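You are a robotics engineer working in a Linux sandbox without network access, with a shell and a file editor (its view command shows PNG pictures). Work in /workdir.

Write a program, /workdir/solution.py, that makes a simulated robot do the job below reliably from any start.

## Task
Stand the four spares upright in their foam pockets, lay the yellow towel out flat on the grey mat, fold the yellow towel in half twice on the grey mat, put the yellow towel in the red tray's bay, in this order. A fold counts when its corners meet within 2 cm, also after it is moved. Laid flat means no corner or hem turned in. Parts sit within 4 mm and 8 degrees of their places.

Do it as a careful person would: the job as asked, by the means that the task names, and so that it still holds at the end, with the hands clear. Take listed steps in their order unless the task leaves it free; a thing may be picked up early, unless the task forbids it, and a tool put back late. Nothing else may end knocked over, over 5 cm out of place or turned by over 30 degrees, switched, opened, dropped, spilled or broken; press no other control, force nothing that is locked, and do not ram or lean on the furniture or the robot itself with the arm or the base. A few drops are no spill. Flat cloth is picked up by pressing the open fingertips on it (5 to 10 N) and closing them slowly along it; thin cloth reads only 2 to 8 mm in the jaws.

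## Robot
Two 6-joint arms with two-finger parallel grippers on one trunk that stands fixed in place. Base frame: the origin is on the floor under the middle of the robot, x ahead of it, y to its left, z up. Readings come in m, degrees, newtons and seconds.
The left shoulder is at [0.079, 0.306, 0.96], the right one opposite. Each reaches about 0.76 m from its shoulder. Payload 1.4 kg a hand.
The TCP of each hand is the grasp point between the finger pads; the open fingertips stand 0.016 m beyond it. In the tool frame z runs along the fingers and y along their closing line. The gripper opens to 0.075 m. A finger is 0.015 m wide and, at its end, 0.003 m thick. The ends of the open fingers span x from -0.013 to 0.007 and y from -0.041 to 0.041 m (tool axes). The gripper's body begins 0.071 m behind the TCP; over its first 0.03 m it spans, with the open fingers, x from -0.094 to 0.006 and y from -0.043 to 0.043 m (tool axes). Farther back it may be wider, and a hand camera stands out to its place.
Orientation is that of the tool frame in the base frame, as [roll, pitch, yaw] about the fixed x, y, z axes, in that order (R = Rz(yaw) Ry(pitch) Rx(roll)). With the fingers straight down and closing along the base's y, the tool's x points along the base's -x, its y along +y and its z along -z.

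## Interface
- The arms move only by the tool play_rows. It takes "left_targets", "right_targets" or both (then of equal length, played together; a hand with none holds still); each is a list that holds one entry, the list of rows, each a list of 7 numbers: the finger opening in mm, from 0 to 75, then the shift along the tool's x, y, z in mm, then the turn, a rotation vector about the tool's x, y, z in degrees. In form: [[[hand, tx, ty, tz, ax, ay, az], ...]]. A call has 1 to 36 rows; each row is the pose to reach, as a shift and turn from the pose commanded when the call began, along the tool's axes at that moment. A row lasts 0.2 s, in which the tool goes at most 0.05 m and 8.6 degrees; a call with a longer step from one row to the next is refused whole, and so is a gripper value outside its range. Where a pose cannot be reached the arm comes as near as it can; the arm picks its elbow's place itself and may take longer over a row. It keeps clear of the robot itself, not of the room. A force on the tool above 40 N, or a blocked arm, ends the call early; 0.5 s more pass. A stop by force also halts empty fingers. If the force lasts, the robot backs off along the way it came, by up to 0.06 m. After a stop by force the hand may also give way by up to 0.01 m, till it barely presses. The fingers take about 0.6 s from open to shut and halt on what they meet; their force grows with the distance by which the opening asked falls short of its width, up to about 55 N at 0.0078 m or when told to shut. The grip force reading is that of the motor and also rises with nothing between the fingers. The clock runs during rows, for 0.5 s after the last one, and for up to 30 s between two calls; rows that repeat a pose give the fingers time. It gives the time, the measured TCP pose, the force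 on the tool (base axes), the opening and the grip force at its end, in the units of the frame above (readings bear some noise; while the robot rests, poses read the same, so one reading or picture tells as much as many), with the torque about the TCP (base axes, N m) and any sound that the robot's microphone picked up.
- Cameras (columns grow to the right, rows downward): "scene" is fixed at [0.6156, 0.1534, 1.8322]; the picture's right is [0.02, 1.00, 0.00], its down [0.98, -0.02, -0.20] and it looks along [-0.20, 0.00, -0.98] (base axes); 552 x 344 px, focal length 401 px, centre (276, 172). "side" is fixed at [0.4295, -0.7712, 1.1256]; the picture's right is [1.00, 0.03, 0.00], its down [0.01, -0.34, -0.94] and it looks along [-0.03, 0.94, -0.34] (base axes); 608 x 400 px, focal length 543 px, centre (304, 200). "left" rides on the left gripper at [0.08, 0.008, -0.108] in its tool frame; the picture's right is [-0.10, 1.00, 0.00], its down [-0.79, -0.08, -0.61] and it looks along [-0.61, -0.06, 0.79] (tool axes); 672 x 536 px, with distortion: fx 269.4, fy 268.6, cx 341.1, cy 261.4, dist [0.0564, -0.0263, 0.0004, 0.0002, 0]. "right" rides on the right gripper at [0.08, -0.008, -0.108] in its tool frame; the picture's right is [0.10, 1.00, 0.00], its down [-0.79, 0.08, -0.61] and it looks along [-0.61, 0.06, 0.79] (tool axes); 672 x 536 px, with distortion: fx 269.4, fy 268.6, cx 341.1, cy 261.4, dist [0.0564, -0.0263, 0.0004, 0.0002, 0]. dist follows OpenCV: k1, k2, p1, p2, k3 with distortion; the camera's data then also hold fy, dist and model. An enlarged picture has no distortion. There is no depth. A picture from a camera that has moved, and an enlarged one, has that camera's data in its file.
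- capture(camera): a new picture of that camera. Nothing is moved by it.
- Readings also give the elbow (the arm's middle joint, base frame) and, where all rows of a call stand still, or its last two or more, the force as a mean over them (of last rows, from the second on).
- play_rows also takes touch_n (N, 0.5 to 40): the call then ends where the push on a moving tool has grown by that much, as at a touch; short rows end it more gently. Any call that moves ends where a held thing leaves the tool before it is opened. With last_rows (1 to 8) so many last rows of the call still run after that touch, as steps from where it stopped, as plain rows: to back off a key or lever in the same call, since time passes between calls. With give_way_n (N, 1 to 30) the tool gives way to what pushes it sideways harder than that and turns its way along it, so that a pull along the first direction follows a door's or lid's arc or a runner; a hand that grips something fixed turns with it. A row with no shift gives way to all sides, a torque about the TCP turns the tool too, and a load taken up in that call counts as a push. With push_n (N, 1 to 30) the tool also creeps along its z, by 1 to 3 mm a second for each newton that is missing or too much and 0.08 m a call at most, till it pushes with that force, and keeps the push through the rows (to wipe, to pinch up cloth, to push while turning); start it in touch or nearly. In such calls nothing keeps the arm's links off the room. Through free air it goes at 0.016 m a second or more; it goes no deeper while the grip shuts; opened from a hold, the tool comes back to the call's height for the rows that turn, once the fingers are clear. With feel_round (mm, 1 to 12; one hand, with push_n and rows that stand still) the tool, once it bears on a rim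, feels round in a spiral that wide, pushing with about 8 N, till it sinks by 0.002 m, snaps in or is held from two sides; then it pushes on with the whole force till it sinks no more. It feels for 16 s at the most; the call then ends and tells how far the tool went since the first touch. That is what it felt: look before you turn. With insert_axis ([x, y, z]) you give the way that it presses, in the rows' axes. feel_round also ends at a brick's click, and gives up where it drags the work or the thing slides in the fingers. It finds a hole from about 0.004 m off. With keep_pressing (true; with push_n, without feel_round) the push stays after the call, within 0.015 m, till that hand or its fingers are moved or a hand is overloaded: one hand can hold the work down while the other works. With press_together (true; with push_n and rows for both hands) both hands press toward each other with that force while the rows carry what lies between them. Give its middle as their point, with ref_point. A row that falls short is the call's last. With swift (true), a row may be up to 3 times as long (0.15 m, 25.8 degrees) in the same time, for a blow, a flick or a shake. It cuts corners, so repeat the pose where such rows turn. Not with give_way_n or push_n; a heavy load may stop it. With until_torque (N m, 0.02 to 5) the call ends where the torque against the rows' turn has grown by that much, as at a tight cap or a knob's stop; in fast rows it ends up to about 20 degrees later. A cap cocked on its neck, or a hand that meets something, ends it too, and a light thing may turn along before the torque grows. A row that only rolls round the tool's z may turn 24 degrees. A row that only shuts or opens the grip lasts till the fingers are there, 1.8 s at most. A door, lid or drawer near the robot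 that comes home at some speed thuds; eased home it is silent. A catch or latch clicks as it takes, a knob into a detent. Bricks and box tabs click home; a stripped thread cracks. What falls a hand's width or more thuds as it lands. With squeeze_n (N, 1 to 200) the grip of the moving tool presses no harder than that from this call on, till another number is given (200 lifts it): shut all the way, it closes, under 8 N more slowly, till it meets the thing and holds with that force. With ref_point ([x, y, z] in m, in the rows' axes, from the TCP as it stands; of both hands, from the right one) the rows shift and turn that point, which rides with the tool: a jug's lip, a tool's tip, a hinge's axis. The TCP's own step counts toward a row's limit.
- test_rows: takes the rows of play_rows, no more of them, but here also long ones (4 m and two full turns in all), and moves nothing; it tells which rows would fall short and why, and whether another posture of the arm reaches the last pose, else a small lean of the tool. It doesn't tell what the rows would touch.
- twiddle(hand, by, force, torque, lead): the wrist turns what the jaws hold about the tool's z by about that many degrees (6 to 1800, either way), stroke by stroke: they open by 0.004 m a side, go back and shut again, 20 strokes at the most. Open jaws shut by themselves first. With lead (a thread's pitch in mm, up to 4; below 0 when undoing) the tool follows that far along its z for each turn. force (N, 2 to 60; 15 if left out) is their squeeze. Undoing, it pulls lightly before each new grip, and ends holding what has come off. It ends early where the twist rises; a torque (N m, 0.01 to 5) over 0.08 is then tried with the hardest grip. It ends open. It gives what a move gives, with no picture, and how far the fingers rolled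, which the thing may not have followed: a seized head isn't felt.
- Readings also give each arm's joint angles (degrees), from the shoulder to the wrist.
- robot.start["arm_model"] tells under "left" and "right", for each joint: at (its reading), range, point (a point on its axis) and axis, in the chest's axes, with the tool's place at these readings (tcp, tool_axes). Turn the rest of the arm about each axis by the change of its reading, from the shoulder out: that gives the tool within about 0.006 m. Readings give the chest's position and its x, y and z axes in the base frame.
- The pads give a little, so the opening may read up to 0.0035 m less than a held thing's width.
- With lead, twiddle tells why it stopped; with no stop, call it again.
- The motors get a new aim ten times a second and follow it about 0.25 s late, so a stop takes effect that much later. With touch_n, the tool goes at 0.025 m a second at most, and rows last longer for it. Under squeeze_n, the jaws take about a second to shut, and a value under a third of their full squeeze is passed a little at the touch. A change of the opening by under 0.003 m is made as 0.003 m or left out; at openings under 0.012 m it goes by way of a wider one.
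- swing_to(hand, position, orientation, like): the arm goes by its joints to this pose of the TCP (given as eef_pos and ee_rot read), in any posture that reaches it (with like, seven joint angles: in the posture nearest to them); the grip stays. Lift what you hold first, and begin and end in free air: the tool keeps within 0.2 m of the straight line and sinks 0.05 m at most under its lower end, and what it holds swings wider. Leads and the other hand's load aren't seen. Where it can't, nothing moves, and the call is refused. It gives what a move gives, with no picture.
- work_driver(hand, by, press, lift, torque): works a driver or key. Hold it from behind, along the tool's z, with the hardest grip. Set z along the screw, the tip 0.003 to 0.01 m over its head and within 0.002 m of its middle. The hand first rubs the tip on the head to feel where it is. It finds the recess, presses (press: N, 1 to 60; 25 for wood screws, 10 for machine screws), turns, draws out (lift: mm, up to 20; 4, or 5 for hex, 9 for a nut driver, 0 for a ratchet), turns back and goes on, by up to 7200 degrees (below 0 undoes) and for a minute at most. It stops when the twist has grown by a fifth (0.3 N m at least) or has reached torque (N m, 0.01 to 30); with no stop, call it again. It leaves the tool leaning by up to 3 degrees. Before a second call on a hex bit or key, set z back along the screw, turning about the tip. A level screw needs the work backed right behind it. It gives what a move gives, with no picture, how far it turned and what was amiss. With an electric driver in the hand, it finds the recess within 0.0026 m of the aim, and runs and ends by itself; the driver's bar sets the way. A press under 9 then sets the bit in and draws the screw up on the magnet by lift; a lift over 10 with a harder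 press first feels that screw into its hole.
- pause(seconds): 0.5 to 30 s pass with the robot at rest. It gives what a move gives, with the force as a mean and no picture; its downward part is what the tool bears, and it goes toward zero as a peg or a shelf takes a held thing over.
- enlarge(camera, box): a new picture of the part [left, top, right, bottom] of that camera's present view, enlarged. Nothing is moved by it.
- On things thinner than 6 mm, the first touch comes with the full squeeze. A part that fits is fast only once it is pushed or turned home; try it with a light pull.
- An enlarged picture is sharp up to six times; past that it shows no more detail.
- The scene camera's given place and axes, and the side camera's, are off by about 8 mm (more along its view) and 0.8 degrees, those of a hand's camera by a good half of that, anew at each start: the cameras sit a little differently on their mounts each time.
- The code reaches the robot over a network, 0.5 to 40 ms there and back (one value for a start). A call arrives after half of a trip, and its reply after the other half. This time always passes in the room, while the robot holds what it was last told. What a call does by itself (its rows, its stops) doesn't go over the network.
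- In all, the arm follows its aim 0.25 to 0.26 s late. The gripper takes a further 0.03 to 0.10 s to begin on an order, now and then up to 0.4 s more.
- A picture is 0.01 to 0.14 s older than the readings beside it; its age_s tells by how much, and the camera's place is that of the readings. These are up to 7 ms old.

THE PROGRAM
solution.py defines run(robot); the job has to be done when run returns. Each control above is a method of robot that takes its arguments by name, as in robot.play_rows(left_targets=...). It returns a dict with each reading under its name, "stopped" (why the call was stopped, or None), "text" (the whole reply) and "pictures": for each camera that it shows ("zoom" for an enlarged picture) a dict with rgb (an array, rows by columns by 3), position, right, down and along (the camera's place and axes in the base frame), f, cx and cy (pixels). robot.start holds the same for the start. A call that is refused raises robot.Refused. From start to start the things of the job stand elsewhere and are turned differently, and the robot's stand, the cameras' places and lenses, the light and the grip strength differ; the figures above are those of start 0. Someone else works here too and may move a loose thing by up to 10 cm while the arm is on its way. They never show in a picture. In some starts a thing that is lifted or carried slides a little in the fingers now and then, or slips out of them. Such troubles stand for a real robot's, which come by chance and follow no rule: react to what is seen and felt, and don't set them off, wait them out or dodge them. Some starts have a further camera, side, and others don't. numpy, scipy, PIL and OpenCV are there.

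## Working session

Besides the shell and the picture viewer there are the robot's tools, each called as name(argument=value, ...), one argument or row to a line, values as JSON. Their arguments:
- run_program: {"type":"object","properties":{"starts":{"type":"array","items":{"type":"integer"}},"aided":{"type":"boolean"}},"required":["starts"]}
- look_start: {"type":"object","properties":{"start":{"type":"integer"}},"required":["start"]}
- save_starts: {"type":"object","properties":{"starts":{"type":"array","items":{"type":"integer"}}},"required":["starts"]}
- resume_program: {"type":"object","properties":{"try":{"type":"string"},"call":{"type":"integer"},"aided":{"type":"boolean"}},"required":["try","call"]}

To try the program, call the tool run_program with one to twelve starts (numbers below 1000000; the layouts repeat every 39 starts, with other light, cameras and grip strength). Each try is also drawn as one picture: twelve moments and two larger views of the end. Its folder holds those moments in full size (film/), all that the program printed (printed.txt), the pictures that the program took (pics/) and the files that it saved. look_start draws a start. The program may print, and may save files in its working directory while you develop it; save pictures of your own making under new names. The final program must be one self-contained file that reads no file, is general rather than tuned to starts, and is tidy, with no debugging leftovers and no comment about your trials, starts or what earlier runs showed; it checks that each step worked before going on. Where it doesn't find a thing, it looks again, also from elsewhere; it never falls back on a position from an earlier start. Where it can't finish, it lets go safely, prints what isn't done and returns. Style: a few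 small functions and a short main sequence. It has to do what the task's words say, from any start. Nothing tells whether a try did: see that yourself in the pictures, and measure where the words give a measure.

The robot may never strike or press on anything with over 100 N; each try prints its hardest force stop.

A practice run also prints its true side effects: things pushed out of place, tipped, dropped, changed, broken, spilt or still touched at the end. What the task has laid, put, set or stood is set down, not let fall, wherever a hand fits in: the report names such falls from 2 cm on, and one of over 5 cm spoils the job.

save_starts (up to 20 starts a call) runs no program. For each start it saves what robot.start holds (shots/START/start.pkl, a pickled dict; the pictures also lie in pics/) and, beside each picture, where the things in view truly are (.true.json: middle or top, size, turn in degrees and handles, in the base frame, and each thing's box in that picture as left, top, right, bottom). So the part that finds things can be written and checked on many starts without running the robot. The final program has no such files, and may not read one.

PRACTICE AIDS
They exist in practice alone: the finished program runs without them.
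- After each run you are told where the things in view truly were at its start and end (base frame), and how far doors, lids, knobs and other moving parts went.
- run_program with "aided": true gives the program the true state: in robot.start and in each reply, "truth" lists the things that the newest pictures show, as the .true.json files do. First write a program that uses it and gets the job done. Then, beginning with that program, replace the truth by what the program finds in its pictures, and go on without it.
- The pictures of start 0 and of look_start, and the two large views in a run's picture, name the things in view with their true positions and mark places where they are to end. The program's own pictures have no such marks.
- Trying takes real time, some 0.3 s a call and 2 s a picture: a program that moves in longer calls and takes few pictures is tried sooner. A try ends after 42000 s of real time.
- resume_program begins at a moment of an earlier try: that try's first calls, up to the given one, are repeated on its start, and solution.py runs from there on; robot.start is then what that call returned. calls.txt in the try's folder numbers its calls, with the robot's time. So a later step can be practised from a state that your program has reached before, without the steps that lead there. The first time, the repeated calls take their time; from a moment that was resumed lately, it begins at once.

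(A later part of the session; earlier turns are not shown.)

```bash
cd /workdir; ls; wc -l src/*.py dev/aid.py; cat src/a_base.py src/b_sight.py
```

```text
dev
mont.py
pics
runs
shots
solution.py
src
start0
v
  120 src/a_base.py
  211 src/b_sight.py
  364 src/c_arm.py
   61 src/d_room.py
  167 src/e_spare_sight.py
  127 src/f_spare_plans.py
  208 src/g_spare_moves.py
   71 src/h_outline.py
  146 src/i_cloth.py
  220 src/j_towel.py
   32 dev/aid.py
 1727 total
"""Stands four spares in their foam pockets, then spreads, folds and stows the yellow towel."""
import copy
import functools

import cv2
import numpy as np
from scipy import ndimage
from scipy.spatial.transform import Rotation
import pickle, time  #dbg
LOG = []  #dbg
def note(*words):  #dbg
    if not LOG: LOG.append(open('log.txt', 'a', buffering=1)); np.set_printoptions(precision=4, suppress=True, linewidth=220)  #dbg
    print(*words, file=LOG[0])  #dbg

HANDS = ("left", "right")
SIDE, OTHER = {"left": 1, "right": -1}, {"left": "right", "right": "left"}
X, Y, Z = np.eye(3)

# Sizes in metres.
TABLE, TABLE_SIZE, TABLE_SHIFT = 0.735, (0.58, 1.2), 0.05
MAT_SIZE = (0.45, 0.70)
TRAY_SIZE, TRAY_RIM = (0.36, 0.23), TABLE + 0.030
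BAY_SIZE, BAY_SHIFT, BAY_FLOOR = (0.266, 0.22), 0.042, TABLE + 0.004
FOAM_SIZE, FOAM_SHIFT, FOAM_TOP, POCKET_FLOOR = (0.0845, 0.22), -0.1327, TABLE + 0.022, TABLE + 0.007
BOARD_SIZE, BOARD_TOP = (0.32, 0.13), TABLE + 0.009
ROBOT_DECK, TRAVEL = 0.90, 0.91
FINGERTIP = 0.016


class Trouble(Exception):
    """A step could not be done."""


# ---------------------------------------------------------------- geometry

def norm(v):
    return float(np.linalg.norm(v))


def unit(v):
    return np.asarray(v, float) / max(norm(v), 1e-9)


def turn(vector):
    return cv2.Rodrigues(np.asarray(vector, float))[0]


def angle_of(R):
    return Rotation.from_matrix(R).as_rotvec()


def aligned(a, b):
    """The least turn that brings direction a to direction b."""
    return turn(unit(np.cross(a, b)) * np.arctan2(norm(np.cross(a, b)), a @ b))


def heading(yaw):
    return np.array([np.cos(yaw), np.sin(yaw), 0.0])


def bearing(v):
    return float(np.arctan2(v[1], v[0]))


def at_height(p, z):
    return np.array([p[0], p[1], z], float)


def tilt(axis):
    return float(np.arccos(np.clip(axis[2], -1, 1)))


def compose(a, b):
    """Pose b, which is given in the frame of pose a, in the base frame."""
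    return a[0] + a[1] @ b[0], a[1] @ b[1]


def inverse(pose):
    return -pose[1].T @ pose[0], pose[1].T


def placed(pose, points):
    return pose[0] + points @ pose[1].T


def raised(pose, height):
    return pose[0] + height * Z, pose[1]


def shifted(pose, change, pivot):
    """A pose moved by change[:3] and turned about the pivot by change[3:]."""
    Q = turn(change[3:])
    return pivot + change[:3] + Q @ (pose[0] - pivot), Q @ pose[1]


def hand_down(closing, pitch=0.0):
    """The tool with its fingers down and closing along a level line, pitched about that line."""
    y = unit(at_height(closing, 0))
    return turn(-y * pitch) @ np.c_[np.cross(y, -Z), y, -Z]


class Rect:
    """A level rectangle; its first axis points along yaw."""

    def __init__(self, centre, yaw, size):
        self.centre, self.yaw, self.size = np.array(centre, float), yaw, np.array(size, float)
        self.axes = turn(Z * yaw)

    def point(self, a, b, up=0.0):
        return self.centre + self.axes @ [a, b, up]

    def local(self, points):
        return (np.asarray(points) - self.centre) @ self.axes

    def outside(self, points):
        """How far points lie beyond the outline; negative inside."""
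        return (np.abs(self.local(points)[..., :2]) - self.size / 2).max(-1)

    def corners(self):
        return np.array([self.point(*self.size * signs / 2) for signs in ((-1, -1), (1, -1), (1, 1), (-1, 1))])


# ---------------------------------------------------------------- pictures

GREY, DARK, WHITE, WOOD, RED, PALE, YELLOW, AMBER, GREEN, NAVY, BLUE, UNSEEN = (1 << i for i in range(12))
DULL, ANY = GREY | DARK | WHITE, UNSEEN - 1


class View:
    """A picture with its camera, and a colour class for each pixel."""

    def __init__(self, picture, pose=None):
        self.picture, self.rgb = picture, picture["rgb"].astype(np.float32)
        self.pose = pose or self.stated_pose(picture)
        self.focal = np.array([picture["f"], picture.get("fy", picture["f"])])
        self.middle = np.array([picture["cx"], picture["cy"]]) - 0.5
        self.dist = np.array(picture.get("dist", np.zeros(5)), float)
        self.limit = np.array(self.rgb.shape[1::-1]) - 1

    @staticmethod
    def stated_pose(picture):
        u, _, v = np.linalg.svd(np.c_[picture["right"], picture["down"], picture["along"]])
        return np.array(picture["position"], float), u @ v

    def project(self, points, pose=None):
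        eye, R = pose or self.pose
        P = (np.asarray(points, float) - eye) @ R
        flat = np.clip(P[..., :2] / np.maximum(P[..., 2:], 1e-6), -3, 3)
        x, y = flat[..., 0], flat[..., 1]
        r = np.minimum(x * x + y * y, 2.8)
        k1, k2, p1, p2, _ = self.dist
        g = 1 + k1 * r + k2 * r * r
        bent = [x * g + 2 * p1 * x * y + p2 * (r + 2 * x * x), y * g + p1 * (r + 2 * y * y) + 2 * p2 * x * y]
        return np.stack(bent, -1) * self.focal + self.middle

    def rays(self, pixels):
        K = np.array([[self.focal[0], 0, self.middle[0]], [0, self.focal[1], self.middle[1]], [0, 0, 1]])
        flat = cv2.undistortPoints(np.asarray(pixels, float).reshape(-1, 1, 2), K, self.dist).reshape(-1, 2)
        return np.c_[flat, np.ones(len(flat))] @ self.pose[1].T

    def on_level(self, pixels, z):
        rays = self.rays(pixels)
        return self.pose[0] + rays * ((z - self.pose[0][2]) / rays[:, 2])[:, None]

    def holds(self, pixels, margin=0):
        return ((pixels >= margin) & (pixels <= self.limit - margin)).all(-1)

    def sample(self, image, pixels):
        at = np.asarray(pixels, np.float32)
        grid = at.reshape(-1, at.shape[-2], 2)
        values = cv2.remap(image, grid[..., 0], grid[..., 1], cv2.INTER_LINEAR, borderMode=cv2.BORDER_REPLICATE)
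        return values.reshape(at.shape[:-1] + image.shape[2:])

    def classes_at(self, pixels):
        i = np.clip(np.rint(pixels), 0, self.limit).astype(int)
        return np.where(self.holds(pixels), self.classes[i[..., 1], i[..., 0]], UNSEEN)

    def tones(self):
        light = np.log(cv2.GaussianBlur(self.rgb, (0, 0), 0.8) + 4)
        return np.dstack([light[..., 0] - light[..., 1], light[..., 2] - light[..., 1], light[..., 1]])

    def find_grey(self, centre, size):
        """The tone of the mat, which is sought in a square round the centre."""
        pixels = self.project(level_grid(centre, (size, size), 0.016).reshape(-1, 3))
        seen = self.sample(self.tones(), pixels)[self.holds(pixels)]
        seen = seen[(np.abs(seen[:, 0] + 0.06) < 0.15) & (seen[:, 1] > -0.08) & (seen[:, 1] < 0.4)]
        if len(seen) < 10:
            raise Trouble("the mat is not in view")
        return np.median(seen[seen[:, 2] > np.percentile(seen[:, 2], 90) - 0.45], 0)

    def classify(self, grey):
        """Sorts the pixels by their colour relative to that of the mat."""
        self.grey, self.tone = grey, self.tones() - np.float32(grey)
        red, blue, bright = self.tone.transpose(2, 0, 1)
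        rules = {RED: (red > 0.5) & (blue > -0.5), YELLOW: (blue < -0.6) & (red > 0.05),
                 AMBER: (blue < -0.47) & (red > 0.25), GREEN: (red < -0.45) & (blue < -0.25),
                 BLUE: (blue > 0.3) & (blue + 0.55 * red > 0.21) | (blue > 0.42),
                 NAVY: (blue > 0.18) & (red < -0.13), DARK: bright < -0.8, PALE: (red < -0.06) & (blue < -0.05),
                 WOOD: (blue < -0.19) & (red > 0.04), WHITE: (blue < -0.05) & (red < 0.14)}
        self.classes = np.select(list(rules.values()), list(rules), GREY).astype(np.int16)
        return self

    def edge_offsets(self, pixels, normals, inner, outer, reach):
        """How far along each normal the picture changes from the inner colours to the outer ones.

        Where these are the same, it has to get brighter."""
        steps = np.arange(-reach - 4, reach + 5)
        probes = pixels[:, None] + steps[None, :, None] * normals[:, None]
        classes, colours = self.classes_at(probes), self.sample(self.rgb, probes)
        before, after = classes & inner[:, None] > 0, classes & outer[:, None] > 0
        slope = np.zeros(classes.shape)
        slope[:, 1:-1] = np.linalg.norm(colours[:, 2:] - colours[:, :-2], axis=2)
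        score = slope / (1 + (steps / (0.7 * reach + 1)) ** 2)
        score[:, 4:-4] *= before[:, 1:-7] & before[:, 2:-6] & after[:, 6:-2] & after[:, 7:-1]
        score[:, 1:-1] *= (inner != outer)[:, None] | (colours[:, 2:, 1] > colours[:, :-2, 1])
        rows, peak = np.arange(len(pixels)), score[:, 4:-4].argmax(1) + 4
        a, b, c = (slope[rows, peak + k] for k in (-1, 0, 1))
        return steps[peak] + np.clip(0.5 * (a - c) / np.minimum(a - 2 * b + c, -1e-3), -1, 1), score[rows, peak] > 3


def level_grid(centre, size, step):
    a, b = (np.arange(-s / 2, s / 2 + 1e-6, step) for s in size)
    return centre + np.stack(np.meshgrid(a, b, [0], indexing="ij"), -1)[:, :, 0]


def outline(rect, inner, outer, eye=None, step=0.008):
    """Edge samples of a rectangle: rows of point, direction, inner and outer colours.

    With an eye, the sides that face it are taken at their foot."""
    rows, corners = [], rect.corners()
    for a, b in zip(corners, np.roll(corners, -1, 0)):
        points = np.linspace(a, b, max(5, round(norm(b - a) / step + 0.1)))[1:-1]
        if eye is not None and (eye - a) @ np.cross(b - a, Z) > 0:
            points[:, 2] = TABLE
        rows.append(np.c_[points, np.tile([*unit(b - a), inner, outer], (len(points), 1))])
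    return np.vstack(rows)


def fit_edges(view, model, prior, reaches):
    """Finds the parameters with which model(parameters), a camera pose and edge samples, fits the view.

    Returns them with their covariance and the indices of the samples that agree."""
    x, stiffness = np.zeros(len(prior)), np.linalg.inv(prior)
    for reach in reaches:
        pose, edges = model(x)
        pixels = view.project(edges[:, :3], pose)
        along = view.project(edges[:, :3] + 1e-3 * edges[:, 3:6], pose) - pixels
        normals = along[:, ::-1] * [-1, 1] / np.linalg.norm(along, axis=1, keepdims=True).clip(1e-9)
        offsets, found = view.edge_offsets(pixels, normals, *edges[:, 6:].T.astype(int), reach)
        nudged = (model(x + d) for d in np.eye(len(x)) * 1e-6)
        moves = [((view.project(e[:, :3], p) - pixels) * normals).sum(1) / 1e-6 for p, e in nudged]
        misfit, J, step = -offsets[found], np.transpose(moves)[found], np.zeros(len(x))
        for share in (0.5, 0.35, 0.25, 0.18, 0.18):
            error, scale = misfit + J @ step, max(0.6, reach * share)
            weight = 1 / (2 * scale * (1 + (error / scale) ** 2)) ** 2
            H = J.T @ (J * weight[:, None]) + stiffness
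            step -= np.linalg.solve(H, J.T @ (weight * error) + stiffness @ (x + step))
        x = x + step
    return x, np.linalg.inv(H), np.flatnonzero(found)[np.abs(misfit + J @ step) < 0.4 * reach]


def spread(*sigmas):
    return np.diag(np.hstack(sigmas).astype(float) ** 2)


def find_rect(view, size, z, own, around):
    """The rectangle of this size, in front of the robot, that best holds its own colours within the others."""
    step, rim = 0.005, 7
    centre = np.array([0.45, 0.1, z])
    cells = np.rint(np.array(size) / step).astype(int)
    best = -np.inf, None
    for yaw in np.radians(np.arange(-87, 91, 3)):
        grid = centre + level_grid(np.zeros(3), (1.4, 1.4), step) @ turn(Z * yaw).T
        classes = view.classes_at(view.project(grid))
        score = ((classes & own > 0).astype(np.float32) - (classes & around > 0)) * (grid[..., 0] > 0.17)
        inside, ringed = (cv2.boxFilter(score, -1, tuple((cells + k)[::-1].tolist()), normalize=False,
                                        borderType=cv2.BORDER_CONSTANT) for k in (0, 2 * rim))
        total = inside - (ringed - inside).clip(0) - 0.7 * (ringed - inside).clip(max=0)
        peak = np.unravel_index(total.argmax(), total.shape)
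        if total[peak] > best[0]:
            best = total[peak], Rect(grid[peak], yaw, size)
    return best[1]


class Bench:
    """Where the mat, the tray and the board lie, and where the scene camera truly is."""

    def __init__(self, picture):
        view = View(picture)
        view.classify(view.find_grey([0.45, 0.1, TABLE], 0.5))
        self.mat = find_rect(view, MAT_SIZE, TABLE, GREY, WOOD)
        self.grey = view.classify(view.find_grey(self.mat.centre, 0.42)).grey
        self.eye = view.pose
        self.find_loose(view)
        self.refine(view, camera=1.0)

    def follow(self, view):
        """Finds the tray and the board anew if a scene view no longer shows them where they were."""
        inside = [view.classes_at(view.project(placed((r.centre, r.axes), level_grid(np.zeros(3), r.size, 0.01))))
                  for r in (self.tray, self.board)]
        if np.mean(inside[0] & (WOOD | GREY) > 0) > 0.1 or np.mean(inside[1] & (WOOD | GREY) > 0) > 0.15:
            note("MOVED", [np.mean(i & (WOOD | GREY) > 0) for i in inside])  #dbg
            self.find_loose(view)
            self.refine(view, camera=0.01)

    def find_loose(self, view):
        self.tray = find_rect(view, TRAY_SIZE, TRAY_RIM, RED, GREY | WOOD)
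        self.board = find_rect(view, BOARD_SIZE, BOARD_TOP, PALE, GREY | WOOD)

    @property
    def bay(self):
        return Rect(at_height(self.foam.point(BAY_SHIFT - FOAM_SHIFT, 0), BAY_FLOOR), self.foam.yaw, BAY_SIZE)

    def edges(self, eye, rects=None):
        mat, tray, board = rects or (self.mat, self.tray, self.board)
        return np.vstack([outline(mat, DULL, WOOD), outline(tray, RED, DULL | WOOD, eye),
                          outline(board, PALE | WHITE, GREY | DARK | WOOD)])

    def refine(self, view, camera):
        def guess(x):
            rects = [Rect(r.centre + [a, b, 0], r.yaw + c, r.size)
                     for r, (a, b, c) in zip((self.mat, self.tray, self.board), x[6:].reshape(3, 3))]
            return shifted(self.eye, x[:6], self.eye[0]), rects

        def model(x):
            pose, rects = guess(x)
            return pose, self.edges(self.eye[0], rects)

        prior = spread([0.01 * camera] * 3, [0.014 * camera] * 3, [0.02, 0.02, 0.05] * 3)
        self.eye, (self.mat, self.tray, self.board) = guess(fit_edges(view, model, prior, (12, 8, 5, 3, 3))[0])
        self.foam = Rect(at_height(self.tray.point(FOAM_SHIFT, 0), FOAM_TOP), self.tray.yaw, FOAM_SIZE)
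```

```bash
cd /workdir; cat src/c_arm.py src/d_room.py
```

```text
# ---------------------------------------------------------------- arms

JOINTS = [0, 1, 3, 4, 5, 6]
BACKLASH = np.radians([0.22, 0.0, 0.0, 0.2, 0.0, 0.47])
SLACK = np.radians([0.3, 1.25, 0.95, 0.8, 0.5, 0.5]) + BACKLASH  # how far a joint trails its command
STIFFNESS = np.array([80.0, 80.0, 80.0, 10.0, 10.0, 10.0])       # N m per radian


class Chain:
    """The kinematics of one arm, up to the middle between its fingertips."""

    def __init__(self, start, hand, error=np.zeros(12)):
        model, chest = start["arm_model"][hand], np.array(start["chest position"])
        points, axes = np.array(model["point"])[JOINTS] + chest, np.array(model["axis"])[JOINTS]
        tool = Rotation.from_matrix(np.transpose(model["tool_axes"])).as_matrix()
        self.home = np.radians(model["at"])[JOINTS] - error[:6]
        self.range = np.radians(model["range"])[JOINTS].T
        self.easy = self.range + np.radians([[4, 4, 30, 4, 4, 4], [-4] * 6])
        self.tip = shifted((model["tcp"] + chest + FINGERTIP * tool[:, 2], tool), error[6:], points[0])
        self.points = np.array([shifted((p, tool), error[6:], points[0])[0] for p in points])
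        self.axes = np.array([turn(error[9:]) @ unit(a) for a in axes])

    def pose(self, q):
        """The fingertip pose at these joint angles, and its Jacobian."""
        R, t, points, axes = np.eye(3), np.zeros(3), [], []
        for point, axis, angle in zip(self.points, self.axes, q - self.home):
            points.append(R @ point + t)
            axes.append(R @ axis)
            R = R @ turn(axis * angle)
            t = points[-1] - R @ point
        p = R @ self.tip[0] + t
        return (p, R @ self.tip[1]), np.c_[np.cross(axes, p - points), axes].T

    def solve(self, goal, q=None, limits=None):
        """Joint angles that reach the goal's position and, as nearly as the arm can, its orientation."""
        low, high = self.easy if limits is None else limits
        q = np.clip(self.guess(goal) if q is None else q, low, high)
        for weights in np.repeat([[1.0, 0.02], [1.0, 0.007]], 3, axis=1):
            for _ in range(30):
                (p, R), J = self.pose(q)
                error, J = weights * np.r_[goal[0] - p, angle_of(goal[1] @ R.T)], J * weights[:, None]
                for _ in range(4):
                    step = np.linalg.solve(J.T @ J + 0.005 * weights[3] ** 2 * np.eye(6), J.T @ error)
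                    blocked = ((q <= low) & (step < -1e-9)) | ((q >= high) & (step > 1e-9))
                    if not blocked.any():
                        break
                    J[:, blocked] = 0
                q = np.clip(q + step * min(1, 0.3 / (np.abs(step).max() + 1e-9)), low, high)
                if np.abs(step).max() < 3e-4:
                    break
        return q

    def guess(self, goal):
        q = np.radians([0.0, 45, 80, 50, 90, 0])
        q[0] = bearing(goal[0] - self.points[0]) * self.axes[0, 2]
        (_, R), J = self.pose(q)
        q[5] = angle_of(goal[1] @ R.T) @ J[3:, 5]
        return q


class Arm:
    """One arm: its readings, what it was last told, and what its camera has shown of its errors."""

    def __init__(self, start, hand):
        self.start, self.hand = start, hand
        self.stated = self.true = Chain(start, hand)
        self.base = self.stated.points[0]
        # Errors of the six joints, of the base's pose and of the camera's mount.
        self.error = np.zeros(18)
        self.doubt = spread([0.015] + [0.035] * 5, [0.015, 0.015, 0.004], [0.004, 0.004, 0.012],
                            [0.005] * 3, [0.006] * 3)
        self.play, self.strain, self.sag = np.zeros(6), np.zeros(6), np.radians([0, 0, -0.2, 0, 0, 0])
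        self.read(start)
        self.command, self.aim, self.q_seen = self.reading, self.pose, self.q
        self.opening, self.grey, self.adrift = 0.075, None, False

    def read(self, reply):
        R = Rotation.from_euler("xyz", reply[self.hand + "_ee_rot"], degrees=True).as_matrix()
        self.reading = reply[self.hand + "_eef_pos"] + FINGERTIP * R[:, 2], R
        self.angles = [float(angle) for angle in reply[self.hand + "_joint angles"]]
        self.q = self.stated.solve(self.reading, np.radians(self.angles)[JOINTS], self.stated.range) - self.play
        self.pose = self.true.pose(self.q)[0]
        self.width, self.squeeze = reply[self.hand + "_grip_width"], reply[self.hand + "_gripper_force"]
        self.force = np.array(reply[self.hand + "_force"])

    def nearest(self, goal):
        """The pose that the arm would take for this goal."""
        return self.true.pose(self.true.solve(goal))[0]

    def reaches(self, goal, slant=0.02):
        p, R = self.nearest(goal)
        return norm(p - goal[0]) < 0.002 and norm(angle_of(R @ goal[1].T)) < slant

    def commands(self, path, forces):
        """Poses to command so that the soft joints follow the path and press with these forces."""
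        lag = self.stated.solve(self.command, self.q, self.stated.range) - self.q - self.strain - self.sag
        lag = np.clip(lag, -1.6 * SLACK, 1.6 * SLACK)
        low, high, poses = np.minimum(-SLACK, lag), np.maximum(SLACK, lag), []
        for before, q, force in zip([self.q] + path, path, forces):
            lag = np.clip(lag + 12 * (q - before), low, high)
            self.strain = self.true.pose(q)[1][:3].T @ force / STIFFNESS
            told = np.clip(q + lag + self.strain + self.sag, *(self.stated.range + [[0.01], [-0.01]]))
            poses.append(self.stated.pose(told)[0])
        self.lag, self.play = lag, BACKLASH * np.clip(lag / SLACK, -1, 1)
        return poses

    def row(self, pose, opening):
        (p0, R0), (p, R) = self.command, pose
        shift = R0.T @ (p - p0 - FINGERTIP * (R - R0)[:, 2])
        return np.r_[opening * 1000, shift * 1000, np.degrees(angle_of(R0.T @ R))].tolist()

    def camera(self, picture):
        """The camera's believed pose, and how it depends on the errors."""
        (eye, axes), (p, R) = View.stated_pose(picture), self.reading
        mount = R.T @ (eye - p), R.T @ axes
        mount = shifted(mount, self.error[12:], mount[0])
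        (p, R), J = self.true.pose(self.q)
        eye = p + R @ mount[0]
        slopes = np.c_[lever(eye - p) @ J, lever(eye - self.base), np.kron(np.eye(2), R)]
        return (eye, R @ mount[1]), slopes

    def finger_offset(self, pictures):
        """How far from their stated place, in tool axes, the pictures show the ends of the open fingers."""
        view, (p, R) = View(pictures[-1]), self.reading
        light = cv2.GaussianBlur(np.float32([picture["rgb"] for picture in pictures]).max((0, 3)), (0, 0), 0.5)
        ends = np.array([p + R @ [0.007, side * (self.width / 2 + 0.0015), 0] for side in (-1, 1)])
        patch, found = np.stack(np.meshgrid(np.arange(-30, 30, 0.25), np.arange(-26, 36, 0.25)), -1), []
        for pixel in view.project(ends):
            values = view.sample(light, pixel + patch)
            blobs = ndimage.label(values < np.percentile(values, [4, 50]).mean())[0]
            rows, columns = np.nonzero(blobs == np.bincount(blobs[-1], blobs[-1] > 0).argmax())
            found.append(pixel + [patch[0, columns[rows < rows.min() + 6], 0].mean(), patch[rows.min(), 0, 1]])
        a, b = view.rays(found)
        depths = np.linalg.lstsq(np.c_[-a, b], ends[1] - ends[0], rcond=None)[0]
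        return R.T @ (view.pose[0] + np.c_[a, b] @ depths / 2 - ends.mean(0))

    def learn_fingers(self, offset):
        slopes = np.c_[np.zeros((3, 12)), -lever(np.array([-0.075, 0, 0.124]))[:3]]
        left_over = spread([0.0006] * 3)
        self.learn(slopes, slopes @ self.doubt @ slopes.T + left_over, offset - slopes @ self.error, left_over)

    def learn(self, slopes, prior, change, left_over):
        """Kalman update from a fit that began with this prior and ended at change with left_over doubt."""
        gain = self.doubt @ slopes.T @ np.linalg.inv(prior)
        self.error = self.error + gain @ change
        self.doubt = self.doubt - gain @ (prior - left_over) @ gain.T
        self.true = Chain(self.start, self.hand, self.error[:12])
        self.pose = self.true.pose(self.q)[0]


def lever(arm):
    """How a small shift and turn about a pivot move a point at this distance from it."""
    return np.block([[np.eye(3), np.cross(np.eye(3), arm).T], [np.zeros((3, 3)), np.eye(3)]])


def between(a, b, share):
    return a[0] + (b[0] - a[0]) * share, a[1] @ turn(angle_of(a[1].T @ b[1]) * share)


def around(base, a, b, share):
    """A point on the way from a to b, which is straight except where it would pass close to the base."""
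    p = a + (b - a) * share
    out, least = at_height(p - base, 0), min(0.22, norm((a - base)[:2]), norm((b - base)[:2]))
    return p + unit(out) * max(0.0, least - norm(out))


def rows_needed(a, b):
    return max(norm(b[0] - a[0]) / 0.046, norm(angle_of(a[1].T @ b[1])) / 0.146)


class Rig:
    """The robot: moves both arms in the frame of the bench, and takes located pictures."""

    def __init__(self, robot):
        self.robot = robot
        self.arm = {hand: Arm(robot.start, hand) for hand in HANDS}
        self.scene = robot.start["pictures"]["scene"]
        self.bench, self.terrain, self.spares = None, None, make_spares()

    def call(self, control, **arguments):
        reply = getattr(self.robot, control)(**arguments)
        if "left_eef_pos" in reply:
            for arm in self.arm.values():
                arm.read(reply)
        self.last = reply  #dbg
        if "t" in reply: self.t = reply["t"]  #dbg
        if "truth" in reply: self.truth = {**getattr(self, "truth", {}), **{t["name"]: t for t in reply["truth"]}}  #dbg
        return reply

    def play(self, paths, openings=None, forces=None, **options):
        """Follows joint paths of equal length; returns why that was stopped, if it was."""
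        count = len(next(iter(paths.values())))
        plans, rows = {}, {hand: [] for hand in paths}
        for hand, path in paths.items():
            arm = self.arm[hand]
            push = np.broadcast_to((forces or {}).get(hand, 0.0), (count, 3))
            plans[hand] = [arm.command] + arm.commands(path, push)
            arm.aim = arm.true.pose(path[-1])[0]
        for i in range(count):
            parts = int(max(rows_needed(*plan[i:i + 2]) for plan in plans.values())) + 1
            for hand, plan in plans.items():
                opening = openings[hand][i] if openings else self.arm[hand].opening
                rows[hand] += [(between(*plan[i:i + 2], (k + 1) / parts), opening) for k in range(parts)]
        while rows[hand]:
            turned = [max(norm(self.arm[h].row(*rows[h][k])[4:]) for h in rows) for k in range(len(rows[hand]))]
            length = min(36, np.argmax(np.r_[turned, 180] > 165))
            batch, rows = {h: r[:length] for h, r in rows.items()}, {h: r[length:] for h, r in rows.items()}
            targets = {hand + "_targets": [[self.arm[hand].row(*r) for r in batch[hand]]] for hand in batch}
            reply = self.call("play_rows", **targets, **options)
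            for hand in batch:
                arm = self.arm[hand]
                arm.command, arm.opening = batch[hand][-1]
                if reply["stopped"]:
                    arm.command, arm.strain = arm.reading, np.zeros(6)
                elif any(key.startswith(hand + " hand out of reach") for key in reply):
                    arm.command, arm.strain = arm.stated.pose(arm.q + arm.lag + arm.sag)[0], np.zeros(6)
                    note("SHORT", hand, [v for k, v in reply.items() if "out of reach" in k])  #dbg
            if reply["stopped"]:
                note("STOP", reply["stopped"][:110])  #dbg
                break
        for hand in paths: a = self.arm[hand]; note(f"   t={reply['t']} {hand} p={a.pose[0]} e={np.round((a.pose[0] - a.aim[0]) * 1000, 1)} r={np.degrees(angle_of(a.pose[1] @ a.aim[1].T)).round(1)} tilt={np.degrees(np.arccos(-a.pose[1][2, 2])):.0f} F={a.force} w={a.width} g={a.squeeze} dq={np.degrees(a.q - paths[hand][-1]).round(1)}")  #dbg
        return reply["stopped"]

    def move(self, ways, step=0.04, swing=False, opening=None, **options):
        """Takes each hand through its poses: along straight lines, or round its base with swing."""
        ways = {hand: way if isinstance(way, list) else [way] for hand, way in ways.items()}
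        paths = {hand: [self.arm[hand].q] for hand in ways}
        legs = list(zip(*ways.values()))
        for goals in legs:
            ends = {}
            for hand, goal in zip(ways, goals):
                chain = self.arm[hand].true
                ends[hand] = [(q, chain.pose(q)[0]) for q in (paths[hand][-1], chain.solve(goal))]
            length = max(max(norm(b[0] - a[0]) / step, np.abs(q1 - q0).max() / 0.14)
                         for (q0, a), (q1, b) in ends.values())
            shares = np.linspace(0, 1, int(length) + 2)[1:]
            if goals is legs[-1] and length * step > 0.012:
                shares = np.r_[shares[:-1], 1 - shares[0] * np.array([0.4, 0.12, 0])]
            for hand, ((q0, a), (q1, b)) in ends.items():
                chain = self.arm[hand].true
                for share in shares:
                    q, p = q0 + (q1 - q0) * share, a[0] + (b[0] - a[0]) * share
                    if swing:
                        p = around(self.arm[hand].base, a[0], b[0], share)
                    paths[hand].append(chain.solve((p, chain.pose(q)[0][1]), q, chain.range))
        for hand in ways if opening is not None else ():
            self.arm[hand].opening = opening
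        return self.play({hand: path[1:] for hand, path in paths.items()}, **options)

    def travel(self, goals, height=TRAVEL, **options):
        """Goes up to a safe height, across, and down to the goals."""
        ways = {}
        for hand, (p, R) in goals.items():
            here, turned = self.arm[hand].pose
            ways[hand] = [(at_height(here, max(here[2], height)), turned), (at_height(p, max(p[2], height)), R), (p, R)]
        legs = [k for k in range(3) if k == 1 or any(
            norm(way[k][0] - (way[1][0] if k else self.arm[hand].pose[0])) > 0.005 for hand, way in ways.items())]
        return self.move({hand: [way[k] for k in legs] for hand, way in ways.items()}, 0.045, swing=True, **options)

    def settle(self, goals, tolerance=0.0015, tries=2):
        """Repeats the move until the hands have got there."""
        for _ in range(tries):
            off = {hand: goal for hand, goal in goals.items() if norm(self.arm[hand].pose[0] - goal[0]) > tolerance}
            if not off:
                return
            self.move(off)

    def lift(self, hands, height, **options):
        return self.move({h: (self.arm[h].pose[0] + height * Z, self.arm[h].aim[1]) for h in hands}, **options)

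    def feel_in(self, hand):
        """Feels round for the hole on whose rim a held thing rests, and pushes the thing down into it."""
        arm = self.arm[hand]
        self.call("play_rows", **{hand + "_targets": [[[0.0] * 7] * 2]}, push_n=FEEL[0], feel_round=FEEL[1],
                  insert_axis=(-arm.pose[1][2]).tolist())
        arm.command, arm.strain, arm.adrift = arm.reading, np.zeros(6), True

    def withdraw(self, hand, height):
        """Lifts a hand clear and, if its command is no longer known, gives it a new one."""
        arm = self.arm[hand]
        self.lift([hand], height, step=0.02)
        if arm.adrift:
            p, R = arm.command = raised(arm.reading, 0.01)
            self.call("swing_to", hand=hand, position=(p - FINGERTIP * R[:, 2]).tolist(), like=arm.angles,
                      orientation=Rotation.from_matrix(R).as_euler("xyz", degrees=True).tolist())
            arm.adrift = False

    def grip(self, hands, opening, **options):
        targets = {hand + "_targets": [[[opening * 1000] + [0.0] * 6]] for hand in hands}
        reply = self.call("play_rows", **targets, **options)
        for hand in hands:
            arm = self.arm[hand]
            arm.opening = opening
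            if reply["stopped"]:
                arm.command, arm.strain = arm.reading, np.zeros(6)
        note("   grip", reply["t"], [(self.arm[h].width, self.arm[h].squeeze) for h in hands], reply["stopped"])  #dbg

    def park(self, hands=HANDS):
        """Swings the hands aside, out of the scene camera's view of the bench."""
        ways = {}
        for hand in hands:
            out = heading({"left": 1.33, "right": -0.26}[hand])
            goal = at_height(self.arm[hand].base + 0.22 * out, 0.98)
            if norm(self.arm[hand].pose[0] - goal) > 0.02:
                ways[hand] = goal, hand_down(np.cross(Z, out))
        if ways:
            self.travel(ways)

    def look(self, hand):
        """A picture from a hand, located on the bench by its edges; this also corrects the arm's model."""
        arm = self.arm[hand]
        picture = self.call("capture", camera=hand)["pictures"][hand]
        drift = min(1.0, np.abs(arm.q - arm.q_seen).max() / 0.5)
        arm.doubt, arm.q_seen = arm.doubt + drift * spread([0.004] * 6, [0.001] * 3, [0] * 9), arm.q
        pose, slopes = arm.camera(picture)
        prior = slopes @ arm.doubt @ slopes.T + spread([0.0005] * 3, [0.002] * 3)
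        view, edges = View(picture, pose), self.bench.edges(pose[0])
        arm.grey = view.classify(view.find_grey(self.bench.mat.centre, 0.42) if arm.grey is None else arm.grey).grey
        reaches = (48, 32, 20, 12, 6, 3) if np.trace(prior[3:, 3:]) > 0.03 ** 2 else (16, 10, 6, 3)
        change, left_over, agreeing = fit_edges(view, lambda x: (shifted(pose, x, pose[0]), edges), prior, reaches)
        before = arm.pose  #dbg
        if len(agreeing) >= 20:
            arm.learn(slopes, prior, change, left_over)
            view.pose = shifted(pose, change, pose[0])
        note("   look", hand, len(agreeing), "d", ((arm.pose[0] - before[0]) * 1000).round(1), np.degrees(change[3:]).round(1), "sd", (np.sqrt(np.diag(left_over))[:3] * 1000).round(1))  #dbg
        self.keep(picture, view, hand)  #dbg
        return view

    def get_bearings(self):
        """Finds the bench, and from above it where each hand and its fingertips truly are."""
        self.park()
        self.bench = Bench(self.call("capture", camera="scene")["pictures"]["scene"])
        pictures = {hand: [] for hand in HANDS}
        for ahead, aside, up, twist in ((-0.1, 0.16, 0.2, 0.3), (-0.05, 0.15, 0.13, -0.3), (-0.08, 0.15, 0.11, 0.1)):
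            middle = self.bench.mat.centre + [ahead, -0.03, up]
            self.move({h: (middle + SIDE[h] * aside * Y, hand_down(heading(np.pi / 2 - SIDE[h] * twist)))
                       for h in HANDS}, 0.045, swing=True, opening=0.075)
            for hand in HANDS:
                pictures[hand].append(self.look(hand).picture)
        for hand, arm in self.arm.items():
            arm.learn_fingers(arm.finger_offset(pictures[hand]))
            note("FINGERS", hand, (arm.finger_offset(pictures[hand]) * 1000).round(1))  #dbg

    def enlarge(self, camera, view, centre, radius):
        """An enlarged picture of what a camera, located by this view, sees around a point."""
        pixels = view.project(centre + radius * np.r_[view.pose[1].T[:2], -view.pose[1].T[:2]])
        box = np.clip([pixels.min(0), pixels.max(0)], 0, view.limit + 1).round().astype(int)
        if (box[1] - box[0]).min() < 10:
            raise Trouble("a place is out of the camera's view")
        picture = self.call("enlarge", camera=camera, box=box.ravel().tolist())["pictures"]["zoom"]
        pose = view.pose[0], view.pose[1] @ View.stated_pose(view.picture)[1].T @ View.stated_pose(picture)[1]
        closer = View(picture, pose).classify(self.bench.grey if camera == "scene" else view.grey)
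        self.keep(picture, closer, "zoom" if camera == "scene" else "near")  #dbg
        return closer

    def overview(self, centre, radius):
        return self.enlarge("scene", View(self.scene, self.bench.eye), centre, radius)

    def keep(self, picture, view, tag):  #dbg
        self.kept = getattr(self, "kept", 0) + 1  #dbg
        pickle.dump(dict(picture=picture, pose=view.pose, grey=view.grey, spares={s.name: s.pose for s in self.spares}, bench=dict(eye=self.bench.eye, **{n: (r.centre, r.yaw, r.size) for n, r in vars(self.bench).items() if isinstance(r, Rect)}), t=self.t, truth=getattr(self, "truth", None), arms={h: dict(pose=a.pose, reading=a.reading, width=a.width, error=a.error) for h, a in self.arm.items()}), open(f"v{self.kept:03d}_{tag}.pkl", "wb"))  #dbg
        note("   view", self.kept, tag)  #dbg


# ---------------------------------------------------------------- room for the hands

@functools.cache
def hand_points(opening):
    """Points on the outside of a hand, in tool axes from the middle between its fingertips."""
    points = [[0.087 + a, b, -0.133 + c] for a, b, c in 0.017 * np.r_[np.eye(3), -np.eye(3)]]
    points += [[x, 0, -0.135] for x in (0.02, 0.045)]
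    for up in (0.0, 0.008, 0.016, 0.026, 0.04, 0.056, 0.071):
        back, thick = np.interp(up, [0, 0.04, 0.058, 0.071], [0.009, 0.04, 0.06, 0.094]), 0.003 + 0.54 * up
        for x in np.linspace(0.007, -back, 2 + int(back / 0.012)):
            points += [[x, side * (opening / 2 + t), -up] for side in (-1, 1) for t in (0, thick / 2, thick)]
    points += [[x, y, -0.08] for x in (-0.094, -0.044, 0.006) for y in (-0.043, 0, 0.043)]
    points += [[-0.044 + 0.035 * a, 0.035 * b, -up] for a, b, _ in map(heading, range(6)) for up in (0.13, 0.19)]
    return np.array(points)


class Terrain:
    """A map of the heights on the bench."""

    STEP, MIDDLE, SIZE = 0.002, np.array([0.5, 0.1, TABLE]), (1.0, 1.6)

    def __init__(self, bench, spares):
        self.grid = level_grid(self.MIDDLE, self.SIZE, self.STEP)
        self.table = Rect(bench.mat.point(TABLE_SHIFT, 0), bench.mat.yaw, TABLE_SIZE)
        self.tops = np.full(self.grid.shape[:2], TABLE, np.float32)
        for rect in (bench.board, bench.tray, bench.foam, bench.bay, Rect([0, 0, ROBOT_DECK], 0, (0.38, 0.88))):
            self.cover(rect.corners(), rect.centre[2])
        for spare in spares:
            self.cover(bench.foam.point(0, spare.pocket) + section(spare.size + 0.005) @ bench.foam.axes.T, POCKET_FLOOR)

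    def cells(self, points):
        cells = np.rint((np.asarray(points)[..., :2] - self.grid[0, 0, :2]) / self.STEP).astype(np.int32)
        return np.clip(cells, 0, np.subtract(self.tops.shape, 1), dtype=np.int32)

    def cover(self, points, top):
        cv2.fillConvexPoly(self.tops, cv2.convexHull(self.cells(points)[:, ::-1].copy()), float(top))

    def heap_up(self, view, colour, height):
        """Adds the heaps of cloth of this colour that a view shows."""
        mask = (view.classes_at(view.project(self.grid + 0.015 * Z)) & colour > 0).astype(np.uint8)
        mask = cv2.morphologyEx(mask, cv2.MORPH_CLOSE, np.ones((5, 5)))
        depth = cv2.distanceTransform(cv2.morphologyEx(mask, cv2.MORPH_OPEN, np.ones((13, 13))), cv2.DIST_L2, 3)
        self.tops = np.maximum(self.tops, TABLE + np.minimum(height, np.sqrt(depth * self.STEP * 2.2 * height)))

    def including(self, spares):
        terrain = copy.copy(self)
        terrain.tops = self.tops.copy()
        for points in (placed(spare.pose, spare.hull) for spare in spares if spare.pose):
            terrain.cover(points, points[:, 2].max())
        return terrain

    def at(self, points):
        cells = self.cells(points)
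        return self.tops[cells[..., 0], cells[..., 1]]

    def gaps(self, points, margin=0.0):
        """How high points are above the highest ground within a margin."""
        shifts = margin * np.array([X, Y, -X, -Y]) if margin else [0.0]
        return points[..., 2] - np.max([self.at(points + shift) for shift in shifts], 0)
```

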